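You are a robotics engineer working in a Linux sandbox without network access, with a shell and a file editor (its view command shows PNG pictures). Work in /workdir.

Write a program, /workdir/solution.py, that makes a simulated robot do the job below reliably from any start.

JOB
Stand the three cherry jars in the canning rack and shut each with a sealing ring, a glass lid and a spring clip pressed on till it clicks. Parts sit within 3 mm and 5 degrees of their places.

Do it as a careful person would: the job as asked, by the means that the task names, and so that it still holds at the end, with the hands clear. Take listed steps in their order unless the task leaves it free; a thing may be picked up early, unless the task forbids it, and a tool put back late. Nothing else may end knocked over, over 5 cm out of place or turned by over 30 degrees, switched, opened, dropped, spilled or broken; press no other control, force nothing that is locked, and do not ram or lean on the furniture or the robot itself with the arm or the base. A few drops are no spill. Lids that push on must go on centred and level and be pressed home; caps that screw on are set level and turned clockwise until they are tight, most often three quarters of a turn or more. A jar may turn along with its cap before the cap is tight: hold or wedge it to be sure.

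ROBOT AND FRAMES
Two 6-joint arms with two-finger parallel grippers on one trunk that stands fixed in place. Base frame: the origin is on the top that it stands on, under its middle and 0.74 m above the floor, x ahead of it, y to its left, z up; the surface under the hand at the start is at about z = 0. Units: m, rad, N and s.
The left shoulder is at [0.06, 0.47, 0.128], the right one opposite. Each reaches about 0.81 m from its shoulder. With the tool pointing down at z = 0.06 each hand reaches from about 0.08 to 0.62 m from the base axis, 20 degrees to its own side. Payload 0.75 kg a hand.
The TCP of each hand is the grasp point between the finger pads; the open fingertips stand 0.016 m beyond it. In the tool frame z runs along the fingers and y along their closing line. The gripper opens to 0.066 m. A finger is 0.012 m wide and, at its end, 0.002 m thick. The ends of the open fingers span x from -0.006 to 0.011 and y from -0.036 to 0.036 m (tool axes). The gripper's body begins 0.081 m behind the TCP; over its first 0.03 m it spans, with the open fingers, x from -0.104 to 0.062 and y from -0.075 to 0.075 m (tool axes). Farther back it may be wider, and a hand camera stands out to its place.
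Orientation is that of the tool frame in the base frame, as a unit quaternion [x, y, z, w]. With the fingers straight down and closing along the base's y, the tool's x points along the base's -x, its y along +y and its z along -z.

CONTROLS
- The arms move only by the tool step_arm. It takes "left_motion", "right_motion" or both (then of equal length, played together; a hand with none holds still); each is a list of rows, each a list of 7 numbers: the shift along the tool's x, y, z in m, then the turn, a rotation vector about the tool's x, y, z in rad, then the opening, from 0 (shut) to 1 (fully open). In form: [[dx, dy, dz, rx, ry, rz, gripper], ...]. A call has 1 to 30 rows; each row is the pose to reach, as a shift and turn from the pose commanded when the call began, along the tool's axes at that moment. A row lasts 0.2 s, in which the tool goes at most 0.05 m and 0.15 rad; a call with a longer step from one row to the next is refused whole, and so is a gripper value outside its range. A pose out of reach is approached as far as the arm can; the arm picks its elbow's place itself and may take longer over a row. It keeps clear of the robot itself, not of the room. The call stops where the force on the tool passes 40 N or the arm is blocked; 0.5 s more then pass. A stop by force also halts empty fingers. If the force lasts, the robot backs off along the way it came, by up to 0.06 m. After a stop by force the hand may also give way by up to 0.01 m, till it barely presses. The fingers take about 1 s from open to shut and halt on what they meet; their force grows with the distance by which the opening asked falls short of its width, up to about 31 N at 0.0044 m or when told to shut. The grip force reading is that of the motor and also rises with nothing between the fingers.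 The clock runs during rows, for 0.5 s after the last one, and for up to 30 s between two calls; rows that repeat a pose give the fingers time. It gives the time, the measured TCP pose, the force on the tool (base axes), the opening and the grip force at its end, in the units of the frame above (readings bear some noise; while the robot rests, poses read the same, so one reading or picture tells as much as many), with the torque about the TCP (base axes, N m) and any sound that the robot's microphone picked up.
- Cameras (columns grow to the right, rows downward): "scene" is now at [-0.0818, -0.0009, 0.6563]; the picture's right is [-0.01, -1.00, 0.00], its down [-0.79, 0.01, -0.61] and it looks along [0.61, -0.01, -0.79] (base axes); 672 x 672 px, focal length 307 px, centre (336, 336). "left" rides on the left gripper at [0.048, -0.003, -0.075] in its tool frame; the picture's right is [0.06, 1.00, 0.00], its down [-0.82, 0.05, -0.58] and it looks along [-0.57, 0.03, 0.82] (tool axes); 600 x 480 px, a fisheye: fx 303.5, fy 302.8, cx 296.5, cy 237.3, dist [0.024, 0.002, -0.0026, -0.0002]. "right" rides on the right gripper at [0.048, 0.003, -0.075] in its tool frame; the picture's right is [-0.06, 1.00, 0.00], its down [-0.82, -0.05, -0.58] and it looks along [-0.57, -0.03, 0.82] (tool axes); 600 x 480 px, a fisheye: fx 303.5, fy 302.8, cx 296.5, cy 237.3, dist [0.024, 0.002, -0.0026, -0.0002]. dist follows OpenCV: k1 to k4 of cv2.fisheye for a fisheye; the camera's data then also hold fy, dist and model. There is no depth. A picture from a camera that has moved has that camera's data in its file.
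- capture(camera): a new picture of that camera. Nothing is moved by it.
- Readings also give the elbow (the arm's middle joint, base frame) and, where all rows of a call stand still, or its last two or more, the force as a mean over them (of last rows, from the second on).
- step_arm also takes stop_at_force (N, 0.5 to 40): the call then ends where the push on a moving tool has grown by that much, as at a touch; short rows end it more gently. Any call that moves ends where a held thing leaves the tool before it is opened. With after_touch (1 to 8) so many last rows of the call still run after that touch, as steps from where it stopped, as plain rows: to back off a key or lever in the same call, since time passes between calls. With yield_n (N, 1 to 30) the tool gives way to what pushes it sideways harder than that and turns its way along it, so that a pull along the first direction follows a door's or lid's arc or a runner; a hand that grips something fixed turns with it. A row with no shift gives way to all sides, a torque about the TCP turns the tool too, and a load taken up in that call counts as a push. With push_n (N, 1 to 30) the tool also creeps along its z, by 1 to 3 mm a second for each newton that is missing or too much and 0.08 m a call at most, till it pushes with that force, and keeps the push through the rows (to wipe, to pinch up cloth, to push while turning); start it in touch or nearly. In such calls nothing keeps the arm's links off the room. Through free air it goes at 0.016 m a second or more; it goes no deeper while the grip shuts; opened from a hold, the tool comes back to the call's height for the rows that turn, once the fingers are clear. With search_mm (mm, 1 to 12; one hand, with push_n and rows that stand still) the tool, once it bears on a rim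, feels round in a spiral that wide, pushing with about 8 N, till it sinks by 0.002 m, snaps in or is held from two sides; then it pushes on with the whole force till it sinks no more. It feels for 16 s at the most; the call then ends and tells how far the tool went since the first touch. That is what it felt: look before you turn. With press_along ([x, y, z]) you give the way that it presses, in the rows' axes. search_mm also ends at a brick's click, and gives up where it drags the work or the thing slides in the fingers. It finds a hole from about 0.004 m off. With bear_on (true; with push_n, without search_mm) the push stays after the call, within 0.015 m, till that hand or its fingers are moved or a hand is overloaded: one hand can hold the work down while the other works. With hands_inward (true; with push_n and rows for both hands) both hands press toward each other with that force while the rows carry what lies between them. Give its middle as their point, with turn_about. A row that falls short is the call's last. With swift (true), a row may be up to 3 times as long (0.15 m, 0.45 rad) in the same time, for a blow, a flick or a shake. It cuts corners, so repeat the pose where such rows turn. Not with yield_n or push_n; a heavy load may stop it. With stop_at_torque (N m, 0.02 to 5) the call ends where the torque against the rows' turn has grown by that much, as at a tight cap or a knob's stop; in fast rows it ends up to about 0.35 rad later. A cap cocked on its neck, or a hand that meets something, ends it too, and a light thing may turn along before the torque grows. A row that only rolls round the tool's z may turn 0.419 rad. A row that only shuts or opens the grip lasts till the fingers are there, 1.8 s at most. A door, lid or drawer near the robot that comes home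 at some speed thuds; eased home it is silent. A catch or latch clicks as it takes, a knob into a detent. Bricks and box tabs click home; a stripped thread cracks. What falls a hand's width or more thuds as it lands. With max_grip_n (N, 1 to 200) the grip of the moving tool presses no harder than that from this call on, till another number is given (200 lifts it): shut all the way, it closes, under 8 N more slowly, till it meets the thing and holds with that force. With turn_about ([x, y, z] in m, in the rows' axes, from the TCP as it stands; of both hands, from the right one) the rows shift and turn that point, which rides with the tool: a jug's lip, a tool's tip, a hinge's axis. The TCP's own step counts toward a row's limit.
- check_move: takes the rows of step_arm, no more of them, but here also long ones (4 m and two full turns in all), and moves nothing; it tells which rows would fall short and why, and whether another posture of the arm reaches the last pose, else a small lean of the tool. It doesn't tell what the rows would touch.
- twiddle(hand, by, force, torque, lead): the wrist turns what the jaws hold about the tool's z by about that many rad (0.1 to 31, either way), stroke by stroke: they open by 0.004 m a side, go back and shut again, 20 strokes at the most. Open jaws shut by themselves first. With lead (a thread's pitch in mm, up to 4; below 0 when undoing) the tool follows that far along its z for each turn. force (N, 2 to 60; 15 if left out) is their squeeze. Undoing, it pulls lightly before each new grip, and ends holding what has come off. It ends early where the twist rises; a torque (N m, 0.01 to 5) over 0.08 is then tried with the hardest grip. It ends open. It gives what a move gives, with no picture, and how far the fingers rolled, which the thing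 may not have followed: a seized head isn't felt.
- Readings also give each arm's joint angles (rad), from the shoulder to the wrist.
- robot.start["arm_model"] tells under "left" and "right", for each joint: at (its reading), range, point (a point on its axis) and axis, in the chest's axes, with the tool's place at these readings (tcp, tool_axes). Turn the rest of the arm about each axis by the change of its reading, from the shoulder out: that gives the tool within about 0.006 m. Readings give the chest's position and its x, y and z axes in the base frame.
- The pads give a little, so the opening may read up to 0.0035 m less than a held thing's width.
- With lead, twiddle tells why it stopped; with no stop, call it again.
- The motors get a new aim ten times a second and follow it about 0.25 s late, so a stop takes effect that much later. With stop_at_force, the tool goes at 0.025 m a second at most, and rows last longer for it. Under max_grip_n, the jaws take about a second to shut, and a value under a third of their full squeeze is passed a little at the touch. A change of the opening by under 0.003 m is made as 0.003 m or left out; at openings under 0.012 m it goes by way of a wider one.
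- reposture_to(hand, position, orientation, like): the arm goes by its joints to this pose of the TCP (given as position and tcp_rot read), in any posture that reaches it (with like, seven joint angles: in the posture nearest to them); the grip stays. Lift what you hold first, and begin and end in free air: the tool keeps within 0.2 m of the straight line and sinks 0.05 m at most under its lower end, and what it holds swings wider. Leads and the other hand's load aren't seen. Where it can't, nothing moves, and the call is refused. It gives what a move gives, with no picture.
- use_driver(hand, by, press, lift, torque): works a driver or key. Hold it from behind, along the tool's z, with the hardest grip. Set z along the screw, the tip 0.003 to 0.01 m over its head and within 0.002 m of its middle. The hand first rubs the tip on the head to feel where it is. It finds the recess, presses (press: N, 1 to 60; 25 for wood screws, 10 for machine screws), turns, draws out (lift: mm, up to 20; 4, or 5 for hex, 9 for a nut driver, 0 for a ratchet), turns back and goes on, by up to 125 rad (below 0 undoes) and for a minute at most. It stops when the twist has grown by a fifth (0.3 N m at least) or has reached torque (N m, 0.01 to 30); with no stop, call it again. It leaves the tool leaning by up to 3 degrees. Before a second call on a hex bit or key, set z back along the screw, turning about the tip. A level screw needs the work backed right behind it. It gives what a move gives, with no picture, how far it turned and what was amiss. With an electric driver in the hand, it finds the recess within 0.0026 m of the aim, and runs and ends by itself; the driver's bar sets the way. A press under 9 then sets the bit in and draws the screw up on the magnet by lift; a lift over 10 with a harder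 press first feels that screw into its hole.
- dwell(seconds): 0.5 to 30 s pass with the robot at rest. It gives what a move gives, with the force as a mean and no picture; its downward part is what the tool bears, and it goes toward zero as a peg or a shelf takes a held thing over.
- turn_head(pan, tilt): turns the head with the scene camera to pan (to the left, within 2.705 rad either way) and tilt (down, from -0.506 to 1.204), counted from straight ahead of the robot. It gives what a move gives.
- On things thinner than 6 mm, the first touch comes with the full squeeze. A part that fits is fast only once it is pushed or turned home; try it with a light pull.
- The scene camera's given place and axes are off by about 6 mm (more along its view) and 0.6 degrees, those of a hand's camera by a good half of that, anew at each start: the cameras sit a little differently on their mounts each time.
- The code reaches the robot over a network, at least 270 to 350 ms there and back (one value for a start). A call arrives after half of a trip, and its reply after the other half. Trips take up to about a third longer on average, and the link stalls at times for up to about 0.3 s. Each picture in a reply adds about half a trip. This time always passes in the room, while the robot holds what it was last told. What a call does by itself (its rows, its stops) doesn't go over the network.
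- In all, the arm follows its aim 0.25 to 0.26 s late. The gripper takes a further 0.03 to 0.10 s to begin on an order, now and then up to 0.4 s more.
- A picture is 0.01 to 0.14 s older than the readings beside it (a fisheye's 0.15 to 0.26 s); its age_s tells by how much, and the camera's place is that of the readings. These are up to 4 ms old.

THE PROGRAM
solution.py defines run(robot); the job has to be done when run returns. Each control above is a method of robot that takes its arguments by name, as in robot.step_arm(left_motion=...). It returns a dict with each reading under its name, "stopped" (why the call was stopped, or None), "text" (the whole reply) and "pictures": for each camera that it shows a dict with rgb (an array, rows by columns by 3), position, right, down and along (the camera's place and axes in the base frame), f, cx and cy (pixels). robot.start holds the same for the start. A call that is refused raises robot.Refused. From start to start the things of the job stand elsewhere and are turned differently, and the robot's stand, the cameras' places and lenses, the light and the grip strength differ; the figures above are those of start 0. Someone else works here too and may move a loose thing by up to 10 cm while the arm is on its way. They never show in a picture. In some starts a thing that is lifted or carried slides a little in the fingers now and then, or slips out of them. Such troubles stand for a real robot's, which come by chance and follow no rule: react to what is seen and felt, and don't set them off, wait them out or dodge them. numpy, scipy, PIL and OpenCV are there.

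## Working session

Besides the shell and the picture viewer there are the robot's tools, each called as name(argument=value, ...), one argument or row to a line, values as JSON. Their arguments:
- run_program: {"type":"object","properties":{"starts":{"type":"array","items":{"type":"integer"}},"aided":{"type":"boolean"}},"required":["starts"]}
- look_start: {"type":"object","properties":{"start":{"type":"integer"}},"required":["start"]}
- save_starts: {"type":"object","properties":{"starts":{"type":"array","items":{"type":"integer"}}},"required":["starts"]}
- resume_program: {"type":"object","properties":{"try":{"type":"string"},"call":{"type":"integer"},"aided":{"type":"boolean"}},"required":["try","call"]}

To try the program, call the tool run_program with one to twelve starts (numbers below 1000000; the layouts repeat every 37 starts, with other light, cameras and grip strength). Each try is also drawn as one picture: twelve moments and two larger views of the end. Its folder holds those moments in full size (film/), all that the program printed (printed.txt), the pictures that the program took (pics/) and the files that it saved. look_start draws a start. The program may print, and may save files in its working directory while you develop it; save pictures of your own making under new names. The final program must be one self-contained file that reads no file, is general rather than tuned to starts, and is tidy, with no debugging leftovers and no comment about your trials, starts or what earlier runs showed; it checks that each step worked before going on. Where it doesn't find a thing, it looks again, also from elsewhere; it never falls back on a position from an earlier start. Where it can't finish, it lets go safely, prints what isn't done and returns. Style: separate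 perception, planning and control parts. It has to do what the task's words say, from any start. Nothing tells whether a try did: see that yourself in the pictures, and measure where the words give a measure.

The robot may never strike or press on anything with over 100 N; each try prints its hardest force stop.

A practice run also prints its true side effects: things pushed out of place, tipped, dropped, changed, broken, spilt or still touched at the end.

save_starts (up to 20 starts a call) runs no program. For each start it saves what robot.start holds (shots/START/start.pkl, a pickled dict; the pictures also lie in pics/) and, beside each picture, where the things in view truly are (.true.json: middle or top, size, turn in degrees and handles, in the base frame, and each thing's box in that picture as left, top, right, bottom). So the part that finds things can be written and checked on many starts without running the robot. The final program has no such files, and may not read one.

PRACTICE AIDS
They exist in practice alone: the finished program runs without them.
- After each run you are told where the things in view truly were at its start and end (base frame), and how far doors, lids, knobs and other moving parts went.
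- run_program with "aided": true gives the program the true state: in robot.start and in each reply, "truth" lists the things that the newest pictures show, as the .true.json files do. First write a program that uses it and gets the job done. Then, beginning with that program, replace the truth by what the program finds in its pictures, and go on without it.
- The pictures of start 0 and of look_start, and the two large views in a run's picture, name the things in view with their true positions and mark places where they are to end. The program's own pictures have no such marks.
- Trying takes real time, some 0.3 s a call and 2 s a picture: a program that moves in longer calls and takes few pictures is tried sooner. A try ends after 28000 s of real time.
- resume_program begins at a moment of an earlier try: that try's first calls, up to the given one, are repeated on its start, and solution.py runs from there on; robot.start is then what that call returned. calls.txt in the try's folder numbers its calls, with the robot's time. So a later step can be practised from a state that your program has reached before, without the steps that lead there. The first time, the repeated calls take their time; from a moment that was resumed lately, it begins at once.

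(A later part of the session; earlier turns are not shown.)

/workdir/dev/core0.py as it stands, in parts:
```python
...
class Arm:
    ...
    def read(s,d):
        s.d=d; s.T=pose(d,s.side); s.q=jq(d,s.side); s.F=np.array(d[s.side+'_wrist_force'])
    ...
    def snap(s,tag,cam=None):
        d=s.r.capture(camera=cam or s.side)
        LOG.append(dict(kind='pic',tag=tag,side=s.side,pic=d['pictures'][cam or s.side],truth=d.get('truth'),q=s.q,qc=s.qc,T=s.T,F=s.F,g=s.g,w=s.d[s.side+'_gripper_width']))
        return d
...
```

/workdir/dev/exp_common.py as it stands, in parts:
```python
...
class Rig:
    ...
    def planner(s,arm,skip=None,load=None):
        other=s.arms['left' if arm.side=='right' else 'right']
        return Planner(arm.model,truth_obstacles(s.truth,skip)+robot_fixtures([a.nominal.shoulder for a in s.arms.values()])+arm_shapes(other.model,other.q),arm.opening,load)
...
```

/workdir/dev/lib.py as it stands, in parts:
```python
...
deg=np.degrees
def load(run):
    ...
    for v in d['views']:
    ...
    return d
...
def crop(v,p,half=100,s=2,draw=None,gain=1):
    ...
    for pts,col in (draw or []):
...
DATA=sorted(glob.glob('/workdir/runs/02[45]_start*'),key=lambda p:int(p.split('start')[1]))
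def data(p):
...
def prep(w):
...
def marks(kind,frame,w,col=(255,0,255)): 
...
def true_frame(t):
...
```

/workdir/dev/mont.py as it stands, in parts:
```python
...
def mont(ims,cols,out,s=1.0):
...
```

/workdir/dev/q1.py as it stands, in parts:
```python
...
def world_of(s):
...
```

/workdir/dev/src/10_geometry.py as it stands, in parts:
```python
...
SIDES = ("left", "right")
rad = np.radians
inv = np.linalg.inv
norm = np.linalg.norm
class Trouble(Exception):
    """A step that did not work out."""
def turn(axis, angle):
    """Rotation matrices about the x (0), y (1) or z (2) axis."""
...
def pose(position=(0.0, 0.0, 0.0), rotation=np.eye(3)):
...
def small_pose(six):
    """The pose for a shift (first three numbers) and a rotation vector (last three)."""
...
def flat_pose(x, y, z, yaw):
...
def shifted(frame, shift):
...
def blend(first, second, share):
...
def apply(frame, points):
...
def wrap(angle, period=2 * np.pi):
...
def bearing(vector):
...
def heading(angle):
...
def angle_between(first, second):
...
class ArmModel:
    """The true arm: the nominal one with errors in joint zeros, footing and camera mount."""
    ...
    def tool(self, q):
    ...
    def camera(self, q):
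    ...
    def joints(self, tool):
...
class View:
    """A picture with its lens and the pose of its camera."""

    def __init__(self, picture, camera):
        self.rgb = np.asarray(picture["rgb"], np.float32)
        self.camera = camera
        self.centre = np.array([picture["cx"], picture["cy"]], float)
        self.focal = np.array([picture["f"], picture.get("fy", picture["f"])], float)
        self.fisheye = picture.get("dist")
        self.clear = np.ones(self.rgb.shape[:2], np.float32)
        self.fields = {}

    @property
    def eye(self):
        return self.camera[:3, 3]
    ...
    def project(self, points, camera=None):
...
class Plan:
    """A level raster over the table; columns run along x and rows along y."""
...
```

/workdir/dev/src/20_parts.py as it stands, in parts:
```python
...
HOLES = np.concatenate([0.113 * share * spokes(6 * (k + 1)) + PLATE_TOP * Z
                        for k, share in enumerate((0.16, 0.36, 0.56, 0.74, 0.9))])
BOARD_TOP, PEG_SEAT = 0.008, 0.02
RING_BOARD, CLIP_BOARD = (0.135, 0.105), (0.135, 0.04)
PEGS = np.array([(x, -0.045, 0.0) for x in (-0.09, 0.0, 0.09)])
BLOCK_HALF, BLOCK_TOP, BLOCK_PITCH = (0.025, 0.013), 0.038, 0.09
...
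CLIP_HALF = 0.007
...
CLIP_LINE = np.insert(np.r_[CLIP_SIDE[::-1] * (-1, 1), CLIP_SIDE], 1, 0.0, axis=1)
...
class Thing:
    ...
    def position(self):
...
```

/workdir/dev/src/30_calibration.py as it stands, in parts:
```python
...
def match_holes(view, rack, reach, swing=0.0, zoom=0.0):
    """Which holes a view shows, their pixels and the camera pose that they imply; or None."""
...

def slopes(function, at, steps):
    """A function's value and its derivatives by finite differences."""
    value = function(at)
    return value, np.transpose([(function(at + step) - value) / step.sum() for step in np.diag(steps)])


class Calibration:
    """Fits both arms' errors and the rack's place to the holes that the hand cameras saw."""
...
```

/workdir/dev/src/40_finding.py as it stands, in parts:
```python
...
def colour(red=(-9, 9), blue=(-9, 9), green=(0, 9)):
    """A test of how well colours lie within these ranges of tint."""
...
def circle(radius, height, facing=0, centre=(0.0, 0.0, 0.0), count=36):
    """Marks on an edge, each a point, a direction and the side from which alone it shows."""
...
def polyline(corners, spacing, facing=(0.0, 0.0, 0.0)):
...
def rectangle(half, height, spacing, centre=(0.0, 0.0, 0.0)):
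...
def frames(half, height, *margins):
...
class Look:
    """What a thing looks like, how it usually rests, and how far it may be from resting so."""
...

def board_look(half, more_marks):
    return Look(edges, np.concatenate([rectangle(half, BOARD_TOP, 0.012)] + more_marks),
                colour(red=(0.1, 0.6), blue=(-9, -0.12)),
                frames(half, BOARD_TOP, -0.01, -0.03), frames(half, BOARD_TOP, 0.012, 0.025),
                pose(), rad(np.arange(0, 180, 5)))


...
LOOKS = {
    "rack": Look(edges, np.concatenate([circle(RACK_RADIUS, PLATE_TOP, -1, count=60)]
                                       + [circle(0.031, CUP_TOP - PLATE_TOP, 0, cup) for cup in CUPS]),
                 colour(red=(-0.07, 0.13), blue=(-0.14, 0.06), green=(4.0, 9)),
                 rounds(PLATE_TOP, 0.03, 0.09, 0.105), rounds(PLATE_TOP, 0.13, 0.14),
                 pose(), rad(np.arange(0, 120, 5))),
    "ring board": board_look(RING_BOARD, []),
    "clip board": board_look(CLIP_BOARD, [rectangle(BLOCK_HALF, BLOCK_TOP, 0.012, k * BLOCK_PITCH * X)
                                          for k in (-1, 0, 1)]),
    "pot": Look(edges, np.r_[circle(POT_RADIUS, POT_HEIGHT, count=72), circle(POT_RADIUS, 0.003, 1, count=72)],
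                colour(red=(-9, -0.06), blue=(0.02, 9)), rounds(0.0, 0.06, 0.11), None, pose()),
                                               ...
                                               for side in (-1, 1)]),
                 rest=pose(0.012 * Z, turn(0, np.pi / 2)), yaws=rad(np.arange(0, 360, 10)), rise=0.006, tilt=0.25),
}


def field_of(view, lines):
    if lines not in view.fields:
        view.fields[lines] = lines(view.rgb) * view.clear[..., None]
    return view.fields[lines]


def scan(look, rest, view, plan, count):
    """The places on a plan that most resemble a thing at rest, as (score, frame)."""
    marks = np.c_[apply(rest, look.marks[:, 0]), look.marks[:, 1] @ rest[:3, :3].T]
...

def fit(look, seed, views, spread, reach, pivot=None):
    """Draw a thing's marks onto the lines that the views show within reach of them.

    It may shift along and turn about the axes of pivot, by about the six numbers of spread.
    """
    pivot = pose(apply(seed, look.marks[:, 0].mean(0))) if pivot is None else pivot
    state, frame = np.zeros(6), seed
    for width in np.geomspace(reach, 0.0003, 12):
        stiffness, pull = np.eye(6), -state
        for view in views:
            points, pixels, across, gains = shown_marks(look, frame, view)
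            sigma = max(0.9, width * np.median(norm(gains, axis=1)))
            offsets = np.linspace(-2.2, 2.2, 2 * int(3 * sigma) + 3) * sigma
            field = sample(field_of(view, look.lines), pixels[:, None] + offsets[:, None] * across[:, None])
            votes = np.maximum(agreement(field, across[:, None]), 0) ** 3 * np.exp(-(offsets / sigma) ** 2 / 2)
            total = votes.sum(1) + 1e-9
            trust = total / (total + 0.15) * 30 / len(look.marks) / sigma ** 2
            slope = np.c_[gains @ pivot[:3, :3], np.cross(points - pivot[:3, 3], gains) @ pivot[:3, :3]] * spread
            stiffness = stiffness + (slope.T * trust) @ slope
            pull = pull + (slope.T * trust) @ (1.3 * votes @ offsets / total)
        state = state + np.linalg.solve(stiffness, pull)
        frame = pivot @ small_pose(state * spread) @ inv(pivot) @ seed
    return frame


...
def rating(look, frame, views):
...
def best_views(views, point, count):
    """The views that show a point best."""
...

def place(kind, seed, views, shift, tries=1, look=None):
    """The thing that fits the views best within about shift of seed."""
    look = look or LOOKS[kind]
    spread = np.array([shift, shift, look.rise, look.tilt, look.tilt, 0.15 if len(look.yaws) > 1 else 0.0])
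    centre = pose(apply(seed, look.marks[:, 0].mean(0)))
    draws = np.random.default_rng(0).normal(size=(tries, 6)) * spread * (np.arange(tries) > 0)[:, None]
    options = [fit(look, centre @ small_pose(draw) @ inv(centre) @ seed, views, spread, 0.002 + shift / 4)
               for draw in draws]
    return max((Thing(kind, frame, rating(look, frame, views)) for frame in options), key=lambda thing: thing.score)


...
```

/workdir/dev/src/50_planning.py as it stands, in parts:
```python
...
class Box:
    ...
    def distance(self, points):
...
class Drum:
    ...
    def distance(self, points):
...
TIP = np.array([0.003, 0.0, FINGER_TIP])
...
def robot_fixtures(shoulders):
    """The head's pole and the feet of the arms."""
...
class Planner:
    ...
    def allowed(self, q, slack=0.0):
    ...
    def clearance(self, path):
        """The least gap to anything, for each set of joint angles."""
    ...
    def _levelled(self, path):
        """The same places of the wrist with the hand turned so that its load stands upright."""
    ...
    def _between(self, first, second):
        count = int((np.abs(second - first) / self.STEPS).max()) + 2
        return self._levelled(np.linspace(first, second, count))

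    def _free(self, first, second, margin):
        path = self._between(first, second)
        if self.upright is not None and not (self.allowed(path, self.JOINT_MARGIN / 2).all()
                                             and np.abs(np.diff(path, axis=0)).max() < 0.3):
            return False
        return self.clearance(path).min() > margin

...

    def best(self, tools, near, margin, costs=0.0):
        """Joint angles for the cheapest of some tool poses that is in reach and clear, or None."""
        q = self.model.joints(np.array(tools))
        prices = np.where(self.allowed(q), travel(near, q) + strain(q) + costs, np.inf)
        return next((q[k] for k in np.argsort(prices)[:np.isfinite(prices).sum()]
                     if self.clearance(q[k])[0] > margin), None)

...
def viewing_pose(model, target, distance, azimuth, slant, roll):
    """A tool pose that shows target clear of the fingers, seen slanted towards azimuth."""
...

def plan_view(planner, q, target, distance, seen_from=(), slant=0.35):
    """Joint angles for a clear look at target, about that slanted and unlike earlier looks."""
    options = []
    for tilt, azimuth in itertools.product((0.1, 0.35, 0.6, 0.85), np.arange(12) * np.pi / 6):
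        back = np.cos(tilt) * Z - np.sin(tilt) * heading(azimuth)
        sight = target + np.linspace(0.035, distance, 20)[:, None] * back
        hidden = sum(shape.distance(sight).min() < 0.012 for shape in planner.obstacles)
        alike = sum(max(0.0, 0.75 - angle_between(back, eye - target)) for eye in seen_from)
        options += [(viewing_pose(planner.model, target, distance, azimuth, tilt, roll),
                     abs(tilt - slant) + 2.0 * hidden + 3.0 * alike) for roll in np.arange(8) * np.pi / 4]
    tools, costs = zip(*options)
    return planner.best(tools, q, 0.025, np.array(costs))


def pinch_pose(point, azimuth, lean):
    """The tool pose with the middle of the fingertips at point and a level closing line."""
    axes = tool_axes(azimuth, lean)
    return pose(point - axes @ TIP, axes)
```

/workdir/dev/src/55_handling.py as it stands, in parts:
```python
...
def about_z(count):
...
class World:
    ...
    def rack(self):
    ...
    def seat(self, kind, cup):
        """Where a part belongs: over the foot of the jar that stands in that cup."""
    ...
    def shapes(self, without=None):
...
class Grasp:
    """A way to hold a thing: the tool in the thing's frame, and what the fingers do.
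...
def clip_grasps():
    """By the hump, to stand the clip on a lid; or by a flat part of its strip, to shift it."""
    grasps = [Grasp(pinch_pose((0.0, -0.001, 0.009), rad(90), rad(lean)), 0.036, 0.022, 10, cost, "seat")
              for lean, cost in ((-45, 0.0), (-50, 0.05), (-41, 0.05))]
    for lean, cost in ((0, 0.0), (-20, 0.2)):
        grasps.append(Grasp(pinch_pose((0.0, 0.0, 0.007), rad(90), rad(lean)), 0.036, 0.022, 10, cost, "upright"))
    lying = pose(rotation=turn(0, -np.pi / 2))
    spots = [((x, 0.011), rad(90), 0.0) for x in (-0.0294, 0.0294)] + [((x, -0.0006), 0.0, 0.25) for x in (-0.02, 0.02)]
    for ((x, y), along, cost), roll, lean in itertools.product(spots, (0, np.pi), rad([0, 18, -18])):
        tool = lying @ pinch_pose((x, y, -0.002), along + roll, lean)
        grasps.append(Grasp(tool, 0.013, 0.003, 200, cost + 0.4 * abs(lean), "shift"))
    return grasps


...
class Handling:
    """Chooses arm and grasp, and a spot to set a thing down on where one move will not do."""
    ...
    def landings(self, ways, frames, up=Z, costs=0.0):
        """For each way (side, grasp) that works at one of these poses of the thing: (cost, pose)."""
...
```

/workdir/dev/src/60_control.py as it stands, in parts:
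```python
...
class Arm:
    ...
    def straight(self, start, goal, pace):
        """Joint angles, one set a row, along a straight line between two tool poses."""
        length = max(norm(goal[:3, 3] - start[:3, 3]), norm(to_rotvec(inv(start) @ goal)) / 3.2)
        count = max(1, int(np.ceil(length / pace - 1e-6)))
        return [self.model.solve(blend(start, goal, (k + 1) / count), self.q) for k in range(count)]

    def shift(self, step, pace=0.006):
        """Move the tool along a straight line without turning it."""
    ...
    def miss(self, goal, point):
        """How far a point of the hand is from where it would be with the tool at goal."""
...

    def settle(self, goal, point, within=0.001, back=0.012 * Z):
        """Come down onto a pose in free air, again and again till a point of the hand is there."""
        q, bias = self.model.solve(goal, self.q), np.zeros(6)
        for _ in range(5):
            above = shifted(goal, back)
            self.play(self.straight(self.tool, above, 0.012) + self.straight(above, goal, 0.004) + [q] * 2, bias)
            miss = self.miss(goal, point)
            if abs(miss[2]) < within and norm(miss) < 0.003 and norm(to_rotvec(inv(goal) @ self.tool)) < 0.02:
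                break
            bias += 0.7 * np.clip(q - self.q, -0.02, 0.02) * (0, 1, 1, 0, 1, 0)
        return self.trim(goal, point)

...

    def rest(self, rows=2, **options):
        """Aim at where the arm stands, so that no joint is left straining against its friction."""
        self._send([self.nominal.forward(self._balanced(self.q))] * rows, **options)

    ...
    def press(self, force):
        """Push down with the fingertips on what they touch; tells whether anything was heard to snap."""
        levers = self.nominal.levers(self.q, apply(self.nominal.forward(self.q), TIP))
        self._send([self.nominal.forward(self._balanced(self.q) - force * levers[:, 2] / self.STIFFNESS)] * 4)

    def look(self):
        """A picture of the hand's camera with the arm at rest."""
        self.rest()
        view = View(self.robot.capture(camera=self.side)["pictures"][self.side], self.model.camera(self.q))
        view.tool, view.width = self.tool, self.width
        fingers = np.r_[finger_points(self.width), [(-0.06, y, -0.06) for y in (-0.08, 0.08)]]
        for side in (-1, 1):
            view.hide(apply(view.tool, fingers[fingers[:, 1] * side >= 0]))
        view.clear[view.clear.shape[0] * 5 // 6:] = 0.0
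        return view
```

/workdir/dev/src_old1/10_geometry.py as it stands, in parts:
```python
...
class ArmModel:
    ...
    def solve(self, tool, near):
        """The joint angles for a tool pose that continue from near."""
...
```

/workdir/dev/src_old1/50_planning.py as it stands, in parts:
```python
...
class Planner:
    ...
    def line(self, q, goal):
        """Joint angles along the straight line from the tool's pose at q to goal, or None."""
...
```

```bash
cd /workdir/dev; sed -i 's/(x, -0.045, 0.0)/(x, -0.05, 0.0)/' src/20_parts.py; export OMP_NUM_THREADS=1 OPENBLAS_NUM_THREADS=1; (python3 q1.py $(seq 0 2 36) > /tmp/a.txt &  python3 q1.py $(seq 1 2 36) > /tmp/b.txt; wait); cat /tmp/a.txt /tmp/b.txt | sort -n
```

```text
 0 | L12:0.0 L12:0.0 L0:0.0 | R31:0.4 R22:0.4 R0:0.2 | R31:0.3 R31:0.2 R12:0.0 | L0>R45:0.5 L0>R45:0.5 L0>L45:0.5 15s
 1 | L0:0.0 L0:0.0 L0:0.0 | R31:0.4 R22:0.4 R0:0.2 | R31:0.3 R31:0.2 R12:0.0 | L0>L45:0.5 L0>L45:0.5 FAIL(clip,p0,s8) 16s
 2 | L0:0.0 L0:0.0 L0:0.0 | R31:0.5 R31:0.5 R12:0.2 | R39:0.4 L0:0.0 R22:0.1 | L45:0.6 L0>R45:0.5 L0>L45:0.5 12s
 3 | L12:0.0 L12:0.0 L0:0.0 | R12:0.3 R12:0.3 R12:0.2 | R22:0.1 R22:0.0 R12:0.0 | L0>R45:0.5 L0>R45:0.5 L45:0.5 16s
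 4 | L0:0.0 L0:0.0 L0:0.0 | R12:0.3 R0:0.2 R12:0.1 | R22:0.1 R12:0.1 R0:0.0 | L0>L45:0.5 L0>L45:0.5 L45:0.5 12s
 5 | R22:0.1 L39:0.3 R0:0.0 | R0:0.2 R12:0.1 R12:0.1 | R12:0.0 R0:0.0 R12:0.0 | L0>R45:0.5 L0>R45:0.5 L0>L45:0.5 14s
 6 | R22:0.1 L12:0.1 L0:0.0 | R12:0.3 R12:0.3 R12:0.2 | R22:0.1 R22:0.1 R0:0.0 | L0>L45:0.5 L0>L45:0.5 L0>L45:0.5 16s
 7 | R22:0.1 L22:0.1 L0:0.0 | R12:0.3 R12:0.2 R12:0.1 | R22:0.1 R22:0.1 R0:0.0 | L0>L45:0.5 L0>L45:0.5 L0>L45:0.5 16s
 8 | L31:0.3 R12:0.0 L12:0.0 | R12:0.3 R12:0.3 R12:0.1 | R22:0.1 R22:0.1 R12:0.0 | L0>R45:0.5 L0>L45:0.5 L0>L45:0.5 16s
 9 | R22:0.1 R0:0.0 L12:0.0 | R12:0.1 R12:0.1 R12:0.1 | R0:0.0 R0:0.0 R0:0.0 | L50:0.7 L0>L45:0.5 L45:0.6 13s
10 | L39:0.5 L22:0.2 R12:0.0 | R12:0.1 R12:0.1 R12:0.1 | R0:0.0 R0:0.0 R0:0.0 | L0>R45:0.5 R45:0.6 L45:0.6 11s
11 | L39:0.4 R0:0.0 L22:0.1 | R0:0.1 R12:0.1 R12:0.2 | R0:0.0 R0:0.0 R12:0.0 | L50:0.7 L0>R45:0.5 L0>L45:0.5 16s
12 | L0:0.0 L0:0.0 L0:0.0 | R31:0.5 R31:0.4 R0:0.2 | R39:0.4 L22:0.2 R12:0.1 | L0>R45:0.5 L45:0.5 L0>R45:0.5 14s
13 | L22:0.2 L22:0.1 L0:0.0 | R22:0.3 R22:0.4 R12:0.1 | R22:0.2 R22:0.2 R0:0.0 | L0>L45:0.5 L0>L45:0.5 L0>L45:0.5 17s
14 | L12:0.1 L12:0.0 L0:0.0 | R12:0.3 R0:0.2 R12:0.1 | R22:0.1 R12:0.0 R0:0.0 | L45:0.5 L0>R45:0.5 L0>L45:0.5 12s
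15 | L0:0.0 L0:0.0 L0:0.0 | R39:0.7 R31:0.5 R12:0.4 | R46:0.5 L31:0.2 R22:0.1 | L0>R45:0.5 L0>L45:0.5 L0>R45:0.5 14s
16 | L39:0.4 R0:0.0 L22:0.1 | R12:0.1 R12:0.1 R12:0.1 | R0:0.0 R0:0.0 R0:0.0 | L0>R45:0.5 L50:0.8 L18>L45:0.5 19s
17 | L22:0.1 L22:0.1 L0:0.0 | R12:0.2 R12:0.3 R12:0.1 | R22:0.1 R22:0.1 R0:0.0 | L0>L45:0.5 L0>L45:0.5 L0>L45:0.5 13s
18 | L0:0.0 L0:0.0 L0:0.0 | R22:0.5 R22:0.5 R0:0.2 | R31:0.2 R31:0.2 R22:0.1 | L0>L45:0.5 L0>L45:0.5 L0>L45:0.5 15s
19 | R22:0.1 R12:0.1 L22:0.1 | R0:0.2 R12:0.1 R12:0.1 | R12:0.0 R0:0.0 R0:0.0 | L0>R45:0.5 L0>L45:0.5 L45:0.6 12s
20 | L31:0.3 L12:0.0 R12:0.0 | R0:0.1 R12:0.1 R12:0.1 | R12:0.0 R0:0.0 R12:0.0 | L0>L45:0.5 R45:0.6 L0>R45:0.5 11s
21 | L0:0.0 L0:0.0 L0:0.0 | R31:0.5 R22:0.4 R22:0.3 | R39:0.4 R31:0.2 R12:0.1 | L0>L45:0.5 L0>R45:0.5 L18>R45:0.5 16s
22 | R0:0.0 L31:0.3 L22:0.1 | R0:0.1 R12:0.1 R12:0.2 | R12:0.0 R0:0.0 R0:0.0 | L0>R45:0.5 L45:0.5 L45:0.6 7s
23 | R22:0.1 R0:0.0 L12:0.1 | R12:0.1 R12:0.1 R12:0.1 | R0:0.0 R0:0.0 R12:0.0 | L0>L45:0.5 L0>L45:0.5 L0>L45:0.5 14s
24 | L12:0.0 L0:0.0 L0:0.0 | R12:0.3 R12:0.2 R12:0.2 | R22:0.1 R0:0.0 R12:0.0 | L0>L45:0.5 L45:0.6 L45:0.6 9s
25 | L12:0.1 L0:0.0 L0:0.0 | R31:0.4 R12:0.3 R0:0.2 | R31:0.3 R22:0.1 R12:0.0 | L0>L45:0.5 L0>L45:0.5 L0>R45:0.5 18s
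26 | L12:0.0 L12:0.0 L0:0.0 | R22:0.4 R22:0.4 R12:0.1 | R31:0.2 R31:0.2 R12:0.0 | L0>R45:0.5 L45:0.6 L0>R45:0.5 10s
27 | L22:0.1 L0:0.0 L0:0.0 | R12:0.3 R12:0.2 R12:0.2 | R22:0.1 R0:0.0 R0:0.0 | R50:0.6 L0>L45:0.5 L0>R45:0.5 16s
28 | L0:0.0 L0:0.0 L0:0.0 | R31:0.5 R22:0.4 R12:0.3 | R39:0.4 R31:0.2 R12:0.1 | L0>R45:0.5 L0>L45:0.5 FAIL(clip,p0,s8) 13s
29 | L46:0.6 L31:0.3 R22:0.1 | R12:0.3 R12:0.1 R12:0.1 | R12:0.1 R0:0.0 R0:0.0 | L50:0.8 R50:0.8 L0>L45:0.5 10s
30 | L12:0.0 L12:0.0 L0:0.0 | R22:0.4 R22:0.4 R0:0.2 | R31:0.2 R31:0.2 R12:0.0 | L0>R45:0.5 L0>R45:0.5 L0>L45:0.5 16s
31 | L31:0.2 L12:0.1 L0:0.0 | R22:0.4 R12:0.3 R12:0.2 | R31:0.2 R22:0.1 R12:0.0 | L0>L45:0.5 L0>L45:0.5 L0>L45:0.5 16s
32 | L22:0.1 L12:0.1 L0:0.0 | R12:0.3 R0:0.2 R12:0.2 | R12:0.1 R12:0.0 R0:0.0 | L45:0.5 L0>L45:0.5 FAIL(clip,p0,s9) 13s
33 | L0:0.0 L0:0.0 L0:0.0 | R12:0.3 R0:0.2 R12:0.1 | R22:0.1 R12:0.0 R22:0.1 | L0>R45:0.5 L0>L45:0.5 L18>R45:0.5 20s
34 | L12:0.1 L12:0.0 L0:0.0 | R12:0.2 R0:0.2 R12:0.1 | R12:0.1 R12:0.0 R0:0.0 | L0>L45:0.5 L45:0.6 L0>L45:0.5 15s
35 | L12:0.0 L12:0.0 L0:0.0 | R22:0.3 R22:0.4 R12:0.2 | R22:0.1 R22:0.1 R0:0.0 | L0>R45:0.5 L0>R45:0.5 L0>R45:0.5 16s
36 | L0:0.0 L0:0.0 L0:0.0 | L12:0.4 R31:0.5 R22:0.3 | R39:0.4 R31:0.3 R12:0.0 | L0>L45:0.6 L0>L45:0.5 L0>L45:0.5 18s
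```

```bash
cd /workdir/dev; cat > a.py <<'EOF'
from q1 import *
for s in (32,4,35,7):
    st=pickle.load(open(f'/workdir/shots/{s}/start.pkl','rb'));M={k:ArmModel(st,k) for k in SIDES};fx=robot_fixtures([m.nominal.shoulder for m in M.values()])
    W=world_of(s);th=min((t for t in W.loose if t.kind=='clip'),key=lambda t:t.position[1]);print(s,th.position,th.frame[:3,2],W.furniture['leaflet'][:2,3],W.rack[:2,3])
    W.loose=[t for t in W.loose if t.kind=='clip']
    for full in (0,1):
        if full:
            for c in range(3):
                for k in('jar','lid'): W.stacks[c][k]=inv(W.rack)@W.seat(k,c)
        H=Handling(M,W.shapes(th)+fx,'clip');lying = pose(rotation=turn(0, -np.pi / 2));out=[]
        for (x,y,al),roll,lean,side in itertools.product([(.0294,.011,90),(-.0294,.011,90),(.02,-.0006,0),(-.02,-.0006,0),(0,-.0134,0),(.01,-.007,107),(-.01,-.007,73)],(0,180),(0,18,-18,30,-30,40,-40),SIDES):
            g=Grasp(lying@pinch_pose((x,y,-.002),rad(al+roll),rad(lean)),.013,0,0)
            r=H.landings([(side,g)],th.frame@about_z(2))
            if r: out.append((round(list(r.values())[0][0],2),side[0],x,roll,lean))
        print(full,sorted(out)[:8])
EOF
python3 a.py | sed 's/np.float64//g'
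```

```text
32 [ 0.4738 -0.0312  0.007 ] [-0.9613  0.2756  0.    ] [0.5645 0.0047] [ 0.329 -0.014]
0 [((0.03), 'r', 0.02, 180, 18), ((0.06), 'r', 0.01, 180, -18), ((0.08), 'r', 0.01, 0, 18), ((0.09), 'r', 0.0294, 180, -18), ((0.11), 'r', 0.0294, 0, 18), ((0.15), 'r', -0.02, 0, -30), ((0.15), 'r', -0.02, 180, 30), ((0.15), 'r', 0.02, 0, -18)]
1 [((0.25), 'r', 0.0294, 180, 0), ((0.41), 'l', -0.02, 180, -30), ((0.42), 'l', 0, 180, -40), ((0.43), 'l', -0.02, 0, 30), ((0.43), 'l', 0, 0, 40), ((0.44), 'l', -0.02, 180, -40), ((0.46), 'l', -0.02, 0, 40), ((0.49), 'r', 0.02, 180, 40)]
4 [0.4354 0.1571 0.007 ] [ 0.9903 -0.1392  0.    ] [0.5014 0.0314] [0.261 0.035]
0 [((0.0), 'l', -0.0294, 180, 0), ((0.0), 'l', -0.02, 0, 0), ((0.0), 'l', -0.02, 180, 0), ((0.0), 'l', -0.01, 180, 0), ((0.0), 'l', 0, 0, 0), ((0.0), 'l', 0, 180, 0), ((0.0), 'l', 0.01, 0, 0), ((0.0), 'l', 0.01, 180, 0)]
1 [((0.0), 'l', -0.0294, 180, 0), ((0.0), 'l', -0.02, 0, 0), ((0.0), 'l', -0.02, 180, 0), ((0.0), 'l', -0.01, 180, 0), ((0.0), 'l', 0, 0, 0), ((0.0), 'l', 0, 180, 0), ((0.0), 'l', 0.01, 0, 0), ((0.0), 'l', 0.01, 180, 0)]
35 [0.4961 0.1642 0.007 ] [0.9397 0.342  0.    ] [0.5575 0.0327] [0.324 0.039]
0 [((0.0), 'l', 0.01, 0, 0), ((0.0), 'l', 0.01, 180, 0), ((0.0), 'l', 0.02, 180, 0), ((0.0), 'l', 0.0294, 0, 0), ((0.0), 'l', 0.0294, 180, 0), ((0.02), 'l', 0.02, 0, 0), ((0.03), 'l', -0.0294, 0, -18), ((0.03), 'l', -0.0294, 180, 18)]
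1 [((0.0), 'l', 0.01, 0, 0), ((0.0), 'l', 0.01, 180, 0), ((0.0), 'l', 0.02, 180, 0), ((0.0), 'l', 0.0294, 0, 0), ((0.0), 'l', 0.0294, 180, 0), ((0.02), 'l', 0.02, 0, 0), ((0.03), 'l', -0.0294, 180, 18), ((0.03), 'l', -0.02, 0, -18)]
7 [0.476  0.1629 0.007 ] [-0.6157 -0.788   0.    ] [ 0.5445 -0.022 ] [ 0.37  -0.015]
0 [((0.0), 'l', -0.0294, 0, 0), ((0.0), 'l', -0.0294, 180, 0), ((0.0), 'l', -0.02, 0, 0), ((0.0), 'l', -0.01, 0, 0), ((0.0), 'l', -0.01, 180, 0), ((0.0), 'l', 0, 0, 0), ((0.0), 'l', 0.01, 0, 0), ((0.0), 'l', 0.01, 180, 0)]
1 [((0.0), 'l', -0.0294, 0, 0), ((0.0), 'l', -0.0294, 180, 0), ((0.0), 'l', -0.02, 0, 0), ((0.0), 'l', -0.01, 0, 0), ((0.0), 'l', -0.01, 180, 0), ((0.0), 'l', 0, 0, 0), ((0.0), 'l', 0.01, 0, 0), ((0.0), 'l', 0.01, 180, 0)]
```

```bash
cd /workdir && python3 - <<'EOF'
p='dev/src/55_handling.py';s=open(p).read()
s=s.replace("""    spots = [((x, 0.011), rad(90), 0.0) for x in (-0.0294, 0.0294)] + [((x, -0.0006), 0.0, 0.25) for x in (-0.02, 0.02)]
    for ((x, y), along, cost), roll, lean in itertools.product(spots, (0, np.pi), rad([0, 18, -18])):
""","""    spots = [(x, 0.011, rad(90), 0.0) for x in (-0.0294, 0.0294)] + [(x, -0.0006, 0.0, 0.4) for x in (-0.02, 0.02)]
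    for (x, y, along, cost), roll, lean in itertools.product(spots, (0, np.pi), rad([0, 17, -17, 32, -32])):
""")
open(p,'w').write(s)

p='dev/src/50_planning.py';s=open(p).read()
a=s.index('    def _free(self, first');b=s.index('    def best(self, tools')
s=s[:a]+'''    def _free(self, first, second, room):
        path = self._between(first, second)
        return (self.allowed(path[1:-1], self.JOINT_MARGIN).all() and np.abs(np.diff(path, axis=0)).max() < 0.3
                and (self.clearance(path) > room(path)).all())

    def route(self, start, goal, margin=0.025):
        """Joint angles along a free path, which keeps less than the margin only near its ends."""
        ends, gaps = self.model.tool(np.array([start, goal]))[:, :3, 3], self.clearance([start, goal])
        for growth in (0.3, 0.1, 0.0):
            def room(path):
                away = norm(self.model.tool(path)[:, None, :3, 3] - ends, axis=2)
                return np.minimum(margin, (gaps - 0.002 + growth * np.maximum(away - 0.03, 0)).min(1))

            for corners in self._ways(start, goal, room):
                if all(self._free(a, b, room) for a, b in zip(corners, corners[1:])):
                    self._straighten(corners, room)
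                    return np.concatenate([[start]] + [self._between(a, b)[1:] for a, b in zip(corners, corners[1:])])
        raise Trouble("there is no free way for the arm")

    def _ways(self, start, goal, room):
        """Corners of paths to try: straight, over the top, then by way of random postures."""
        yield [start, goal]
        for lift in (0.07, 0.14, 0.22, 0.32, 0.45):
            yield [start, *self._levelled(np.array([start, goal]) + (0, -lift, 0, 0, lift / 2, 0)), goal]
        random, reached = np.random.default_rng(0), ([], [])
        for attempt in range(300):
            end, spread = (start, goal)[attempt % 2], min(1.0, 0.1 + attempt / 100)
            stray = random.normal(size=6) * (0.5, 0.4, 0.4, 0.4, 0.4, 0.6) - (0, 0.5, 0.1, 0, -0.3, 0)
            via = end + random.uniform() ** 2 * (start + goal - 2 * end) + spread * stray
            via = self._levelled(np.clip(via, self.low, self.high)[None])[0]
            if not self.allowed(via) or self.clearance(via) <= room(via[None]):
                continue
            ahead, behind = (next((way for way in [[first]] + ways[-4:] if self._free(way[-1], via, room)), None)
                             for first, ways in zip((start, goal), reached))
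            if ahead and behind:
                yield ahead + [via] + behind[::-1]
            for way, ways in zip((ahead, behind), reached):
                ways += [way + [via]] if way else []

    def _straighten(self, corners, room):
        for _, k in itertools.product(range(3), range(1, len(corners) - 1)):
            corner = self._levelled((corners[k - 1] + 6 * corners[k] + corners[k + 1])[None] / 8)[0]
            if self._free(corners[k - 1], corner, room) and self._free(corner, corners[k + 1], room):
                corners[k] = corner

'''+s[b:]
s=s.replace("""        count = int((np.abs(second - first) / self.STEPS).max()) + 2
""","""        count = int(np.nan_to_num(np.abs(second - first) / self.STEPS).max()) + 2
""")
a=s.index('def plan_view(');b=s.index('def pinch_pose')
s=s[:a]+'''def plan_view(planner, q, target, distance, seen_from=(), slant=0.35, along=0 * X):
    """Joint angles for a clear look at target: about that slanted, along a line, and unlike earlier looks."""
    options = []
    for tilt, azimuth in itertools.product((0.1, 0.35, 0.6, 0.85, 1.05), np.arange(12) * np.pi / 6):
        back = np.cos(tilt) * Z - np.sin(tilt) * heading(azimuth)
        sight = target + np.linspace(0.035, distance, 20)[:, None] * back
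        hidden = sum(shape.distance(sight).min() < 0.012 for shape in planner.obstacles)
        alike = sum(max(0.0, 0.75 - angle_between(back, eye - target)) for eye in seen_from)
        cost = abs(tilt - slant) + 2.0 * hidden + 3.0 * alike - 2.0 * abs(back @ along)
        options += [(viewing_pose(planner.model, target, distance, azimuth, tilt, roll), cost)
                    for roll in np.arange(8) * np.pi / 4]
    tools, costs = zip(*options)
    return planner.best(tools, q, 0.025, np.array(costs))


def rack_viewpoints(planner, centre, count):
    """Joint angles for varied looks at the rack."""
    outward = bearing(centre - planner.model.nominal.shoulder)
    draws = np.random.default_rng(0).uniform((0.19, outward - 1.8, 0.0, -np.pi), (0.34, outward + 1.8, 0.85, np.pi), (600, 4))
    q = planner.model.joints(np.array([viewing_pose(planner.model, centre, *draw) for draw in draws]))
    q = q[planner.allowed(q)]
    return list(q[planner.clearance(q) > 0.045][:count])


'''+s[b:]
open(p,'w').write(s)

p='dev/src/60_control.py';s=open(p).read()
s=s.replace("""        return [self.model.solve(blend(start, goal, (k + 1) / count), self.q) for k in range(count)]
""","""        path = self.model.joints(np.array([blend(start, goal, (k + 1) / count) for k in range(count)]))
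        if not np.all((path > self.nominal.low) & (path < self.nominal.high)):
            raise Trouble(f"a pose is out of the {self.side} arm's reach")
        return list(path)
""")
s=s.replace("""        q, bias = self.model.solve(goal, self.q), np.zeros(6)
        for _ in range(5):
            above = shifted(goal, back)
""","""        q, above, bias = self.model.joints(goal), shifted(goal, back), np.zeros(6)
        for _ in range(4):
""")
s=s.replace("def settle(self, goal, point, within=0.001, back=0.012 * Z):","def settle(self, goal, point, back=0.012 * Z):")
s=s.replace("abs(miss[2]) < within and norm(miss) < 0.003 and","norm(miss) < 0.003 and")
s=s.replace('''    def rest(self, rows=2''','''    def lower(self, goal, point, up=Z, pace=0.004):
        """Go down till a point of the hand is as low as with the tool at goal; returns what is left."""
        for _ in range(3):
            left = self.miss(goal, point) @ up
            if left < 0.001:
                break
            self.shift(-left * up, pace)
            if self.miss(goal, point) @ up > left - 0.0005:
                break
        return self.miss(goal, point) @ up

    def rest(self, rows=2''')
s=s.replace('''        """Push down with the fingertips on what they touch; tells whether anything was heard to snap."""''','''        """Push down with the fingertips on what they touch."""''')
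s=s.replace("        view.tool, view.width = self.tool, self.width\n","        view.tool = self.tool\n")
open(p,'w').write(s)

p='dev/src/10_geometry.py';s=open(p).read()
s=s.replace("""        self.fields = {}

""","""        self.fields = {}
        self.tool = self.rack = None

""")
s=s.replace('''    """A picture with its lens and the pose of its camera."""''','''    """A picture with its lens, the pose of its camera and, where known, those of tool and rack."""''')
open(p,'w').write(s)

p='dev/src/30_calibration.py';s=open(p).read()
s=s.replace('''def slopes(function''','''def locate_rack(view, rack):
    """The rack's pose, near the given one, as its holes show it in a view; or None."""
    level = flat_pose(*rack[:2, 3], 0.0, bearing(rack[:, 0]))
    match = match_holes(view, level, 0.008, 0.025) or match_holes(view, level, 0.04, 0.125)
    if match is None:
        return None
    index, pixels, _ = match
    spread = np.array([0.05, 0.05, 0.001, 0.002, 0.002, 0.2])
    weight = np.sqrt(Calibration.HOLES_PER_VIEW / len(index)) / Calibration.PIXEL_NOISE
    fit = least_squares(lambda step: np.r_[step, weight * (view.project(
        apply(level @ small_pose(step * spread), HOLES[index])) - pixels).ravel()], np.zeros(6))
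    return level @ small_pose(fit.x * spread)


def align_views(views, rack):
    """Correct the cameras of views that show the rack, so that all show it at this pose."""
    for view in views:
        if view.rack is not None:
            view.camera, view.rack = rack @ inv(view.rack) @ view.camera, rack


def slopes(function''')
open(p,'w').write(s)

p='dev/src/40_finding.py';s=open(p).read()
s=s.replace('''def board_look(half, more_marks):
    return Look(edges, np.concatenate([rectangle(half, BOARD_TOP, 0.012)] + more_marks),
                colour(red=(0.1, 0.6), blue=(-9, -0.12)),
                frames(half, BOARD_TOP, -0.01, -0.03), frames(half, BOARD_TOP, 0.012, 0.025),
                pose(), rad(np.arange(0, 180, 5)))
''','''def board_look(half, more_marks, yaws):
    return Look(edges, np.concatenate([rectangle(half, BOARD_TOP, 0.012)] + more_marks),
                colour(red=(0.1, 0.6), blue=(-9, -0.12)),
                frames(half, BOARD_TOP, -0.01, -0.03), frames(half, BOARD_TOP, 0.012, 0.025),
                pose(), rad(np.arange(0, yaws, 5)))
''')
s=s.replace('''board_look(RING_BOARD, []),''','''board_look(RING_BOARD, [circle(0.022, PEG_SEAT + 0.002, 0, peg, 12) for peg in PEGS], 360),''')
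s=s.replace('''for k in (-1, 0, 1)]),
    "pot"''','''for k in (-1, 0, 1)], 180),
    "pot"''')
s=s.replace('''rise=0.006, tilt=0.25),
}
''','''rise=0.006, tilt=0.25),
    "upright clip": Look(edges, np.concatenate(
        [polyline(CLIP_LINE + side * CLIP_HALF * Y, 0.0025) for side in (-1, 1)]
        + [polyline([(x, -CLIP_HALF, z), (x, CLIP_HALF, z)], 0.0025)
           for x, z in ((-0.03, 0.0012), (-0.008, 0.014), (0.008, 0.014), (0.03, 0.0012))]),
        rest=pose(0.027 * Z), yaws=rad(np.arange(0, 180, 10)), rise=0.003, tilt=0.1),
}


def look_of(thing):
    return LOOKS["upright clip" if thing.kind == "clip" and thing.frame[2, 2] > 0.7 else thing.kind]
''')
a=s.index('def place(kind');
s=s[:a]+'''def place(thing, views, shift, tries=1, spread=None, pivot=None):
    """A thing put where it fits the views best, within about shift of where it is taken to be."""
    look, seed = look_of(thing), thing.frame
    if spread is None:
        spread = np.array([shift, shift, look.rise, look.tilt, look.tilt, 0.15 if len(look.yaws) > 1 else 0.0])
        pivot = pose(apply(seed, look.marks[:, 0].mean(0)))
    draws = np.random.default_rng(0).normal(size=(tries, 6)) * spread * (np.arange(tries) > 0)[:, None]
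    options = [fit(look, pivot @ small_pose(draw) @ inv(pivot) @ seed, views, spread, 0.002 + shift / 4, pivot)
               for draw in draws]
    return max((Thing(thing.kind, frame, rating(look, frame, views)) for frame in options), key=by_score)


def by_score(thing):
    return thing.score


def place_held(thing, view, tool):
    """A thing between the fingers, which can have slid along them or swung about their closing line."""
    return place(thing, [view], 0.002, 7, np.array([0.002, 0.0004, 0.002, 0.01, 0.06, 0.02]), tool @ pose(TIP))


def find(kind, views, plans, count, apart=0.03):
    """Things of a kind that show in the views, each view being searched over its plan; best first."""
    look, seeds, found = LOOKS[kind], [], []
    rests = [shifted(look.rest, rise * Z) for rise in {-look.rise * 0.7, look.rise * 0.7}]
    hints = sorted((hint for view, plan in zip(views, plans) for rest in rests
                    for hint in scan(look, rest, view, plan, count + 2)), key=lambda hint: -hint[0])
    for _, seed in hints:
        if len(seeds) < 4 * count + 2 and all(norm((seed - other)[:2, 3]) > 0.008 for other in seeds):
            seeds.append(seed)
            good = best_views(views, seed[:3, 3], 3)
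            found += [place(Thing(kind, seed), good, plans[0].step * 2, 5 if look.tilt else 2)] if good else []
    things = []
    for thing in sorted(found, key=by_score, reverse=True):
        if all(norm(thing.position - other.position) > apart for other in things):
            things.append(thing)
    return things
'''
s=s.replace('''def fit(look, seed, views, spread, reach, pivot=None):''','''def fit(look, seed, views, spread, reach, pivot):''')
s=s.replace('''    pivot = pose(apply(seed, look.marks[:, 0].mean(0))) if pivot is None else pivot
''','')
open(p,'w').write(s)
EOF
cat > dev/p1.py <<'EOF'
from lib import *
import time
N={'rack':'canning rack','ring board':'ring board','clip board':'clip board','pot':'canning pot','leaflet':'leaflet'}
plan=Plan((0,-.75),(.85,.75),.004)
for p in DATA[int(sys.argv[1])::2]:
    d=data(p);T={t['name']:t for t in d['truth']};w=prep(d['views'][2]['view']);s='%2d'%d['start'];t0=time.time()
    V=[prep(v['view']) for v in d['views'] if v['tag'] in('survey','cal')]
    for k,n in N.items():
        f=find(k,[w],[plan],1)[0];g=f
        for it in range(2):
            B=best_views(V,apply(g.frame,LOOKS[k].marks[:,0].mean(0)),4)
            if B: g=place(g,B,.012 if it==0 else .002,6 if it==0 else 1)
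        s+=' | %s %.2f %.2f(%d)'%(k[:4],f.score,g.score,len(B))
        if n in T:
            G=true_frame(T[n])
            for h in (f,g): s+=' e%2.0f a%2.0f'%(norm((h.frame-G)[:2,3])*1e3,deg(wrap(bearing(h.frame[:,0])-bearing(G[:,0]),2*np.pi/3 if k=='rack' else np.pi if k=='clip board' else 2*np.pi))*(k!='pot'))
    print(s,round(time.time()-t0,1))
EOF
cd dev; export OMP_NUM_THREADS=1 OPENBLAS_NUM_THREADS=1; (python3 p1.py 0 > /tmp/a.txt 2>&1 &  python3 p1.py 1 > /tmp/b.txt 2>&1; wait); cat /tmp/a.txt /tmp/b.txt | sort -n
```

```text
 1 | rack 0.51 0.49(4) e 9 a 1 e 1 a-1 | ring 0.63 0.66(4) e14 a 0 e 3 a-1 | clip 0.54 0.59(4) e 8 a-1 e 2 a-1 | pot 0.51 0.37(0) e18 a 0 e 4 a 0 | leaf 0.49 0.53(0) e17 a 0 e17 a-0 7.1
 3 | rack 0.50 0.41(4) e 6 a-0 e 0 a-0 | ring 0.57 0.59(4) e 5 a-1 e 3 a-1 | clip 0.56 0.61(4) e10 a-1 e 1 a-0 | pot 0.56 0.56(0) e17 a 0 e17 a 0 | leaf 0.43 0.43(0) e15 a-1 e15 a-1 6.5
 5 | rack 0.50 0.44(4) e12 a-1 e 1 a 0 | ring 0.58 0.61(4) e16 a-1 e 1 a-0 | clip 0.51 0.43(4) e13 a-1 e 1 a-0 | pot 0.52 0.52(0) e21 a 0 e21 a 0 | leaf 0.48 0.48(0) e13 a 1 e 2 a 1 5.9
 7 | rack 0.46 0.42(4) e10 a-1 e 4 a-1 | ring 0.63 0.61(4) e 4 a 1 e 1 a 0 | clip 0.56 0.48(4) e14 a 1 e 2 a 1 | pot 0.60 0.34(2) e15 a 0 e 4 a 0 | leaf 0.45 0.63(2) e 4 a 1 e 2 a 0 5.6
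 8 | rack 0.53 0.41(4) e 5 a 0 e 1 a-0 | ring 0.52 0.65(4) e 8 a-0 e 2 a-1 | clip 0.53 0.50(4) e 7 a-0 e 2 a-1 | pot 0.52 0.34(1) e15 a 0 e 2 a 0 | leaf 0.51 0.45(3) e22 a 1 e 9 a-1 6.8
11 | rack 0.54 0.45(4) e 6 a 1 e 1 a 0 | ring 0.58 0.62(4) e 9 a 1 e 1 a 0 | clip 0.56 0.59(4) e 6 a 0 e 1 a-0 | pot 0.54 0.54(0) e12 a 0 e12 a 0 | leaf 0.49 0.48(1) e11 a-0 e 4 a-0 5.9
18 | rack 0.52 0.37(4) e11 a-1 e 2 a 0 | ring 0.57 0.60(4) e 8 a 0 e 1 a 0 | clip 0.48 0.43(4) e16 a-0 e 3 a 1 | pot 0.52 0.24(1) e22 a 0 e 8 a 0 | leaf 0.54 0.43(1) e28 a-1 e15 a 1 6.0
23 | rack 0.49 0.33(4) e 9 a-0 e 3 a 0 | ring 0.57 0.65(4) e11 a-0 e 6 a-1 | clip 0.54 0.43(4) e 6 a-1 e 3 a-0 | pot 0.60 0.60(0) e 5 a 0 e 5 a 0 | leaf 0.27 0.27(0) e551 a 2 e551 a 2 7.1
24 | rack 0.49 0.40(4) e 5 a-0 e 1 a 1 | ring 0.57 0.62(4) e 5 a 0 e 3 a 1 | clip 0.48 0.54(4) e11 a 1 e 3 a 1 | pot 0.51 0.51(0) e18 a 0 e18 a 0 | leaf 0.40 0.40(0) e16 a-0 e16 a-0 6.0
25 | rack 0.49 0.42(4) e10 a 1 e 1 a-1 | ring 0.56 0.58(4) e 9 a 0 e 0 a-0 | clip 0.52 0.54(4) e15 a-0 e 1 a 0 | pot 0.52 0.05(2) e22 a 0 e10 a 0 | leaf 0.41 0.46(1) e15 a 0 e16 a 0 5.6
28 | rack 0.53 0.40(4) e 6 a 1 e 0 a-1 | ring 0.48 0.68(4) e 2 a-0 e 2 a-1 | clip 0.53 0.43(4) e12 a 0 e 2 a 0 | pot 0.50 0.35(1) e17 a 0 e 2 a 0 | leaf 0.46 0.46(0) e24 a-1 e24 a-1 5.7
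33 | rack 0.49 0.50(4) e 3 a-0 e 1 a-1 | ring 0.61 0.61(4) e 8 a 1 e 2 a 0 | clip 0.52 0.56(4) e 4 a-0 e 1 a 0 | pot 0.63 0.18(2) e 5 a 0 e11 a 0 | leaf 0.42 0.42(0) e 7 a 1 e 7 a 1 4.7
36 | rack 0.50 0.48(4) e16 a 1 e 1 a 1 | ring 0.63 0.64(4) e11 a 0 e 2 a-0 | clip 0.51 0.60(4) e19 a-0 e 1 a-1 | pot 0.47 0.16(1) e24 a 0 e 0 a 0 | leaf 0.46 0.46(0) e14 a 0 e14 a 0 7.1
```

```bash
cd /workdir/dev; cat > a.py <<'EOF'
from lib import *
d=data([p for p in DATA if p.endswith('t23')][0]);T={t['name']:t for t in d['truth']};w=prep(d['views'][2]['view'])
plan=Plan((0,-.75),(.85,.75),.004);L=LOOKS['leaflet']
print([(round(s,2),f[:2,3]) for s,f in scan(L,L.rest,w,plan,5)]);G=true_frame(T['leaflet']);print(G[:2,3],rating(L,G,[w]))
f=find('leaflet',[w],[plan],1)[0]
mont([crop(w,(.35,0,0),336,1,[marks('leaflet',G,w),marks('leaflet',f.frame,w,(0,255,255)),(apply(G,L.inside),(255,0,0)),(apply(G,L.outside),(0,0,255))])],1,'../v/a.png')
EOF
python3 a.py
```

```text
[(np.float64(0.72), array([ 0.7738, -0.5612])), (np.float64(0.71), array([ 0.7738, -0.5449])), (np.float64(0.71), array([ 0.7737, -0.5765])), (np.float64(0.7), array([ 0.7736, -0.5927])), (np.float64(0.69), array([ 0.7732, -0.6209]))]
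[ 0.5517 -0.0633] 0.4035187474044078
```

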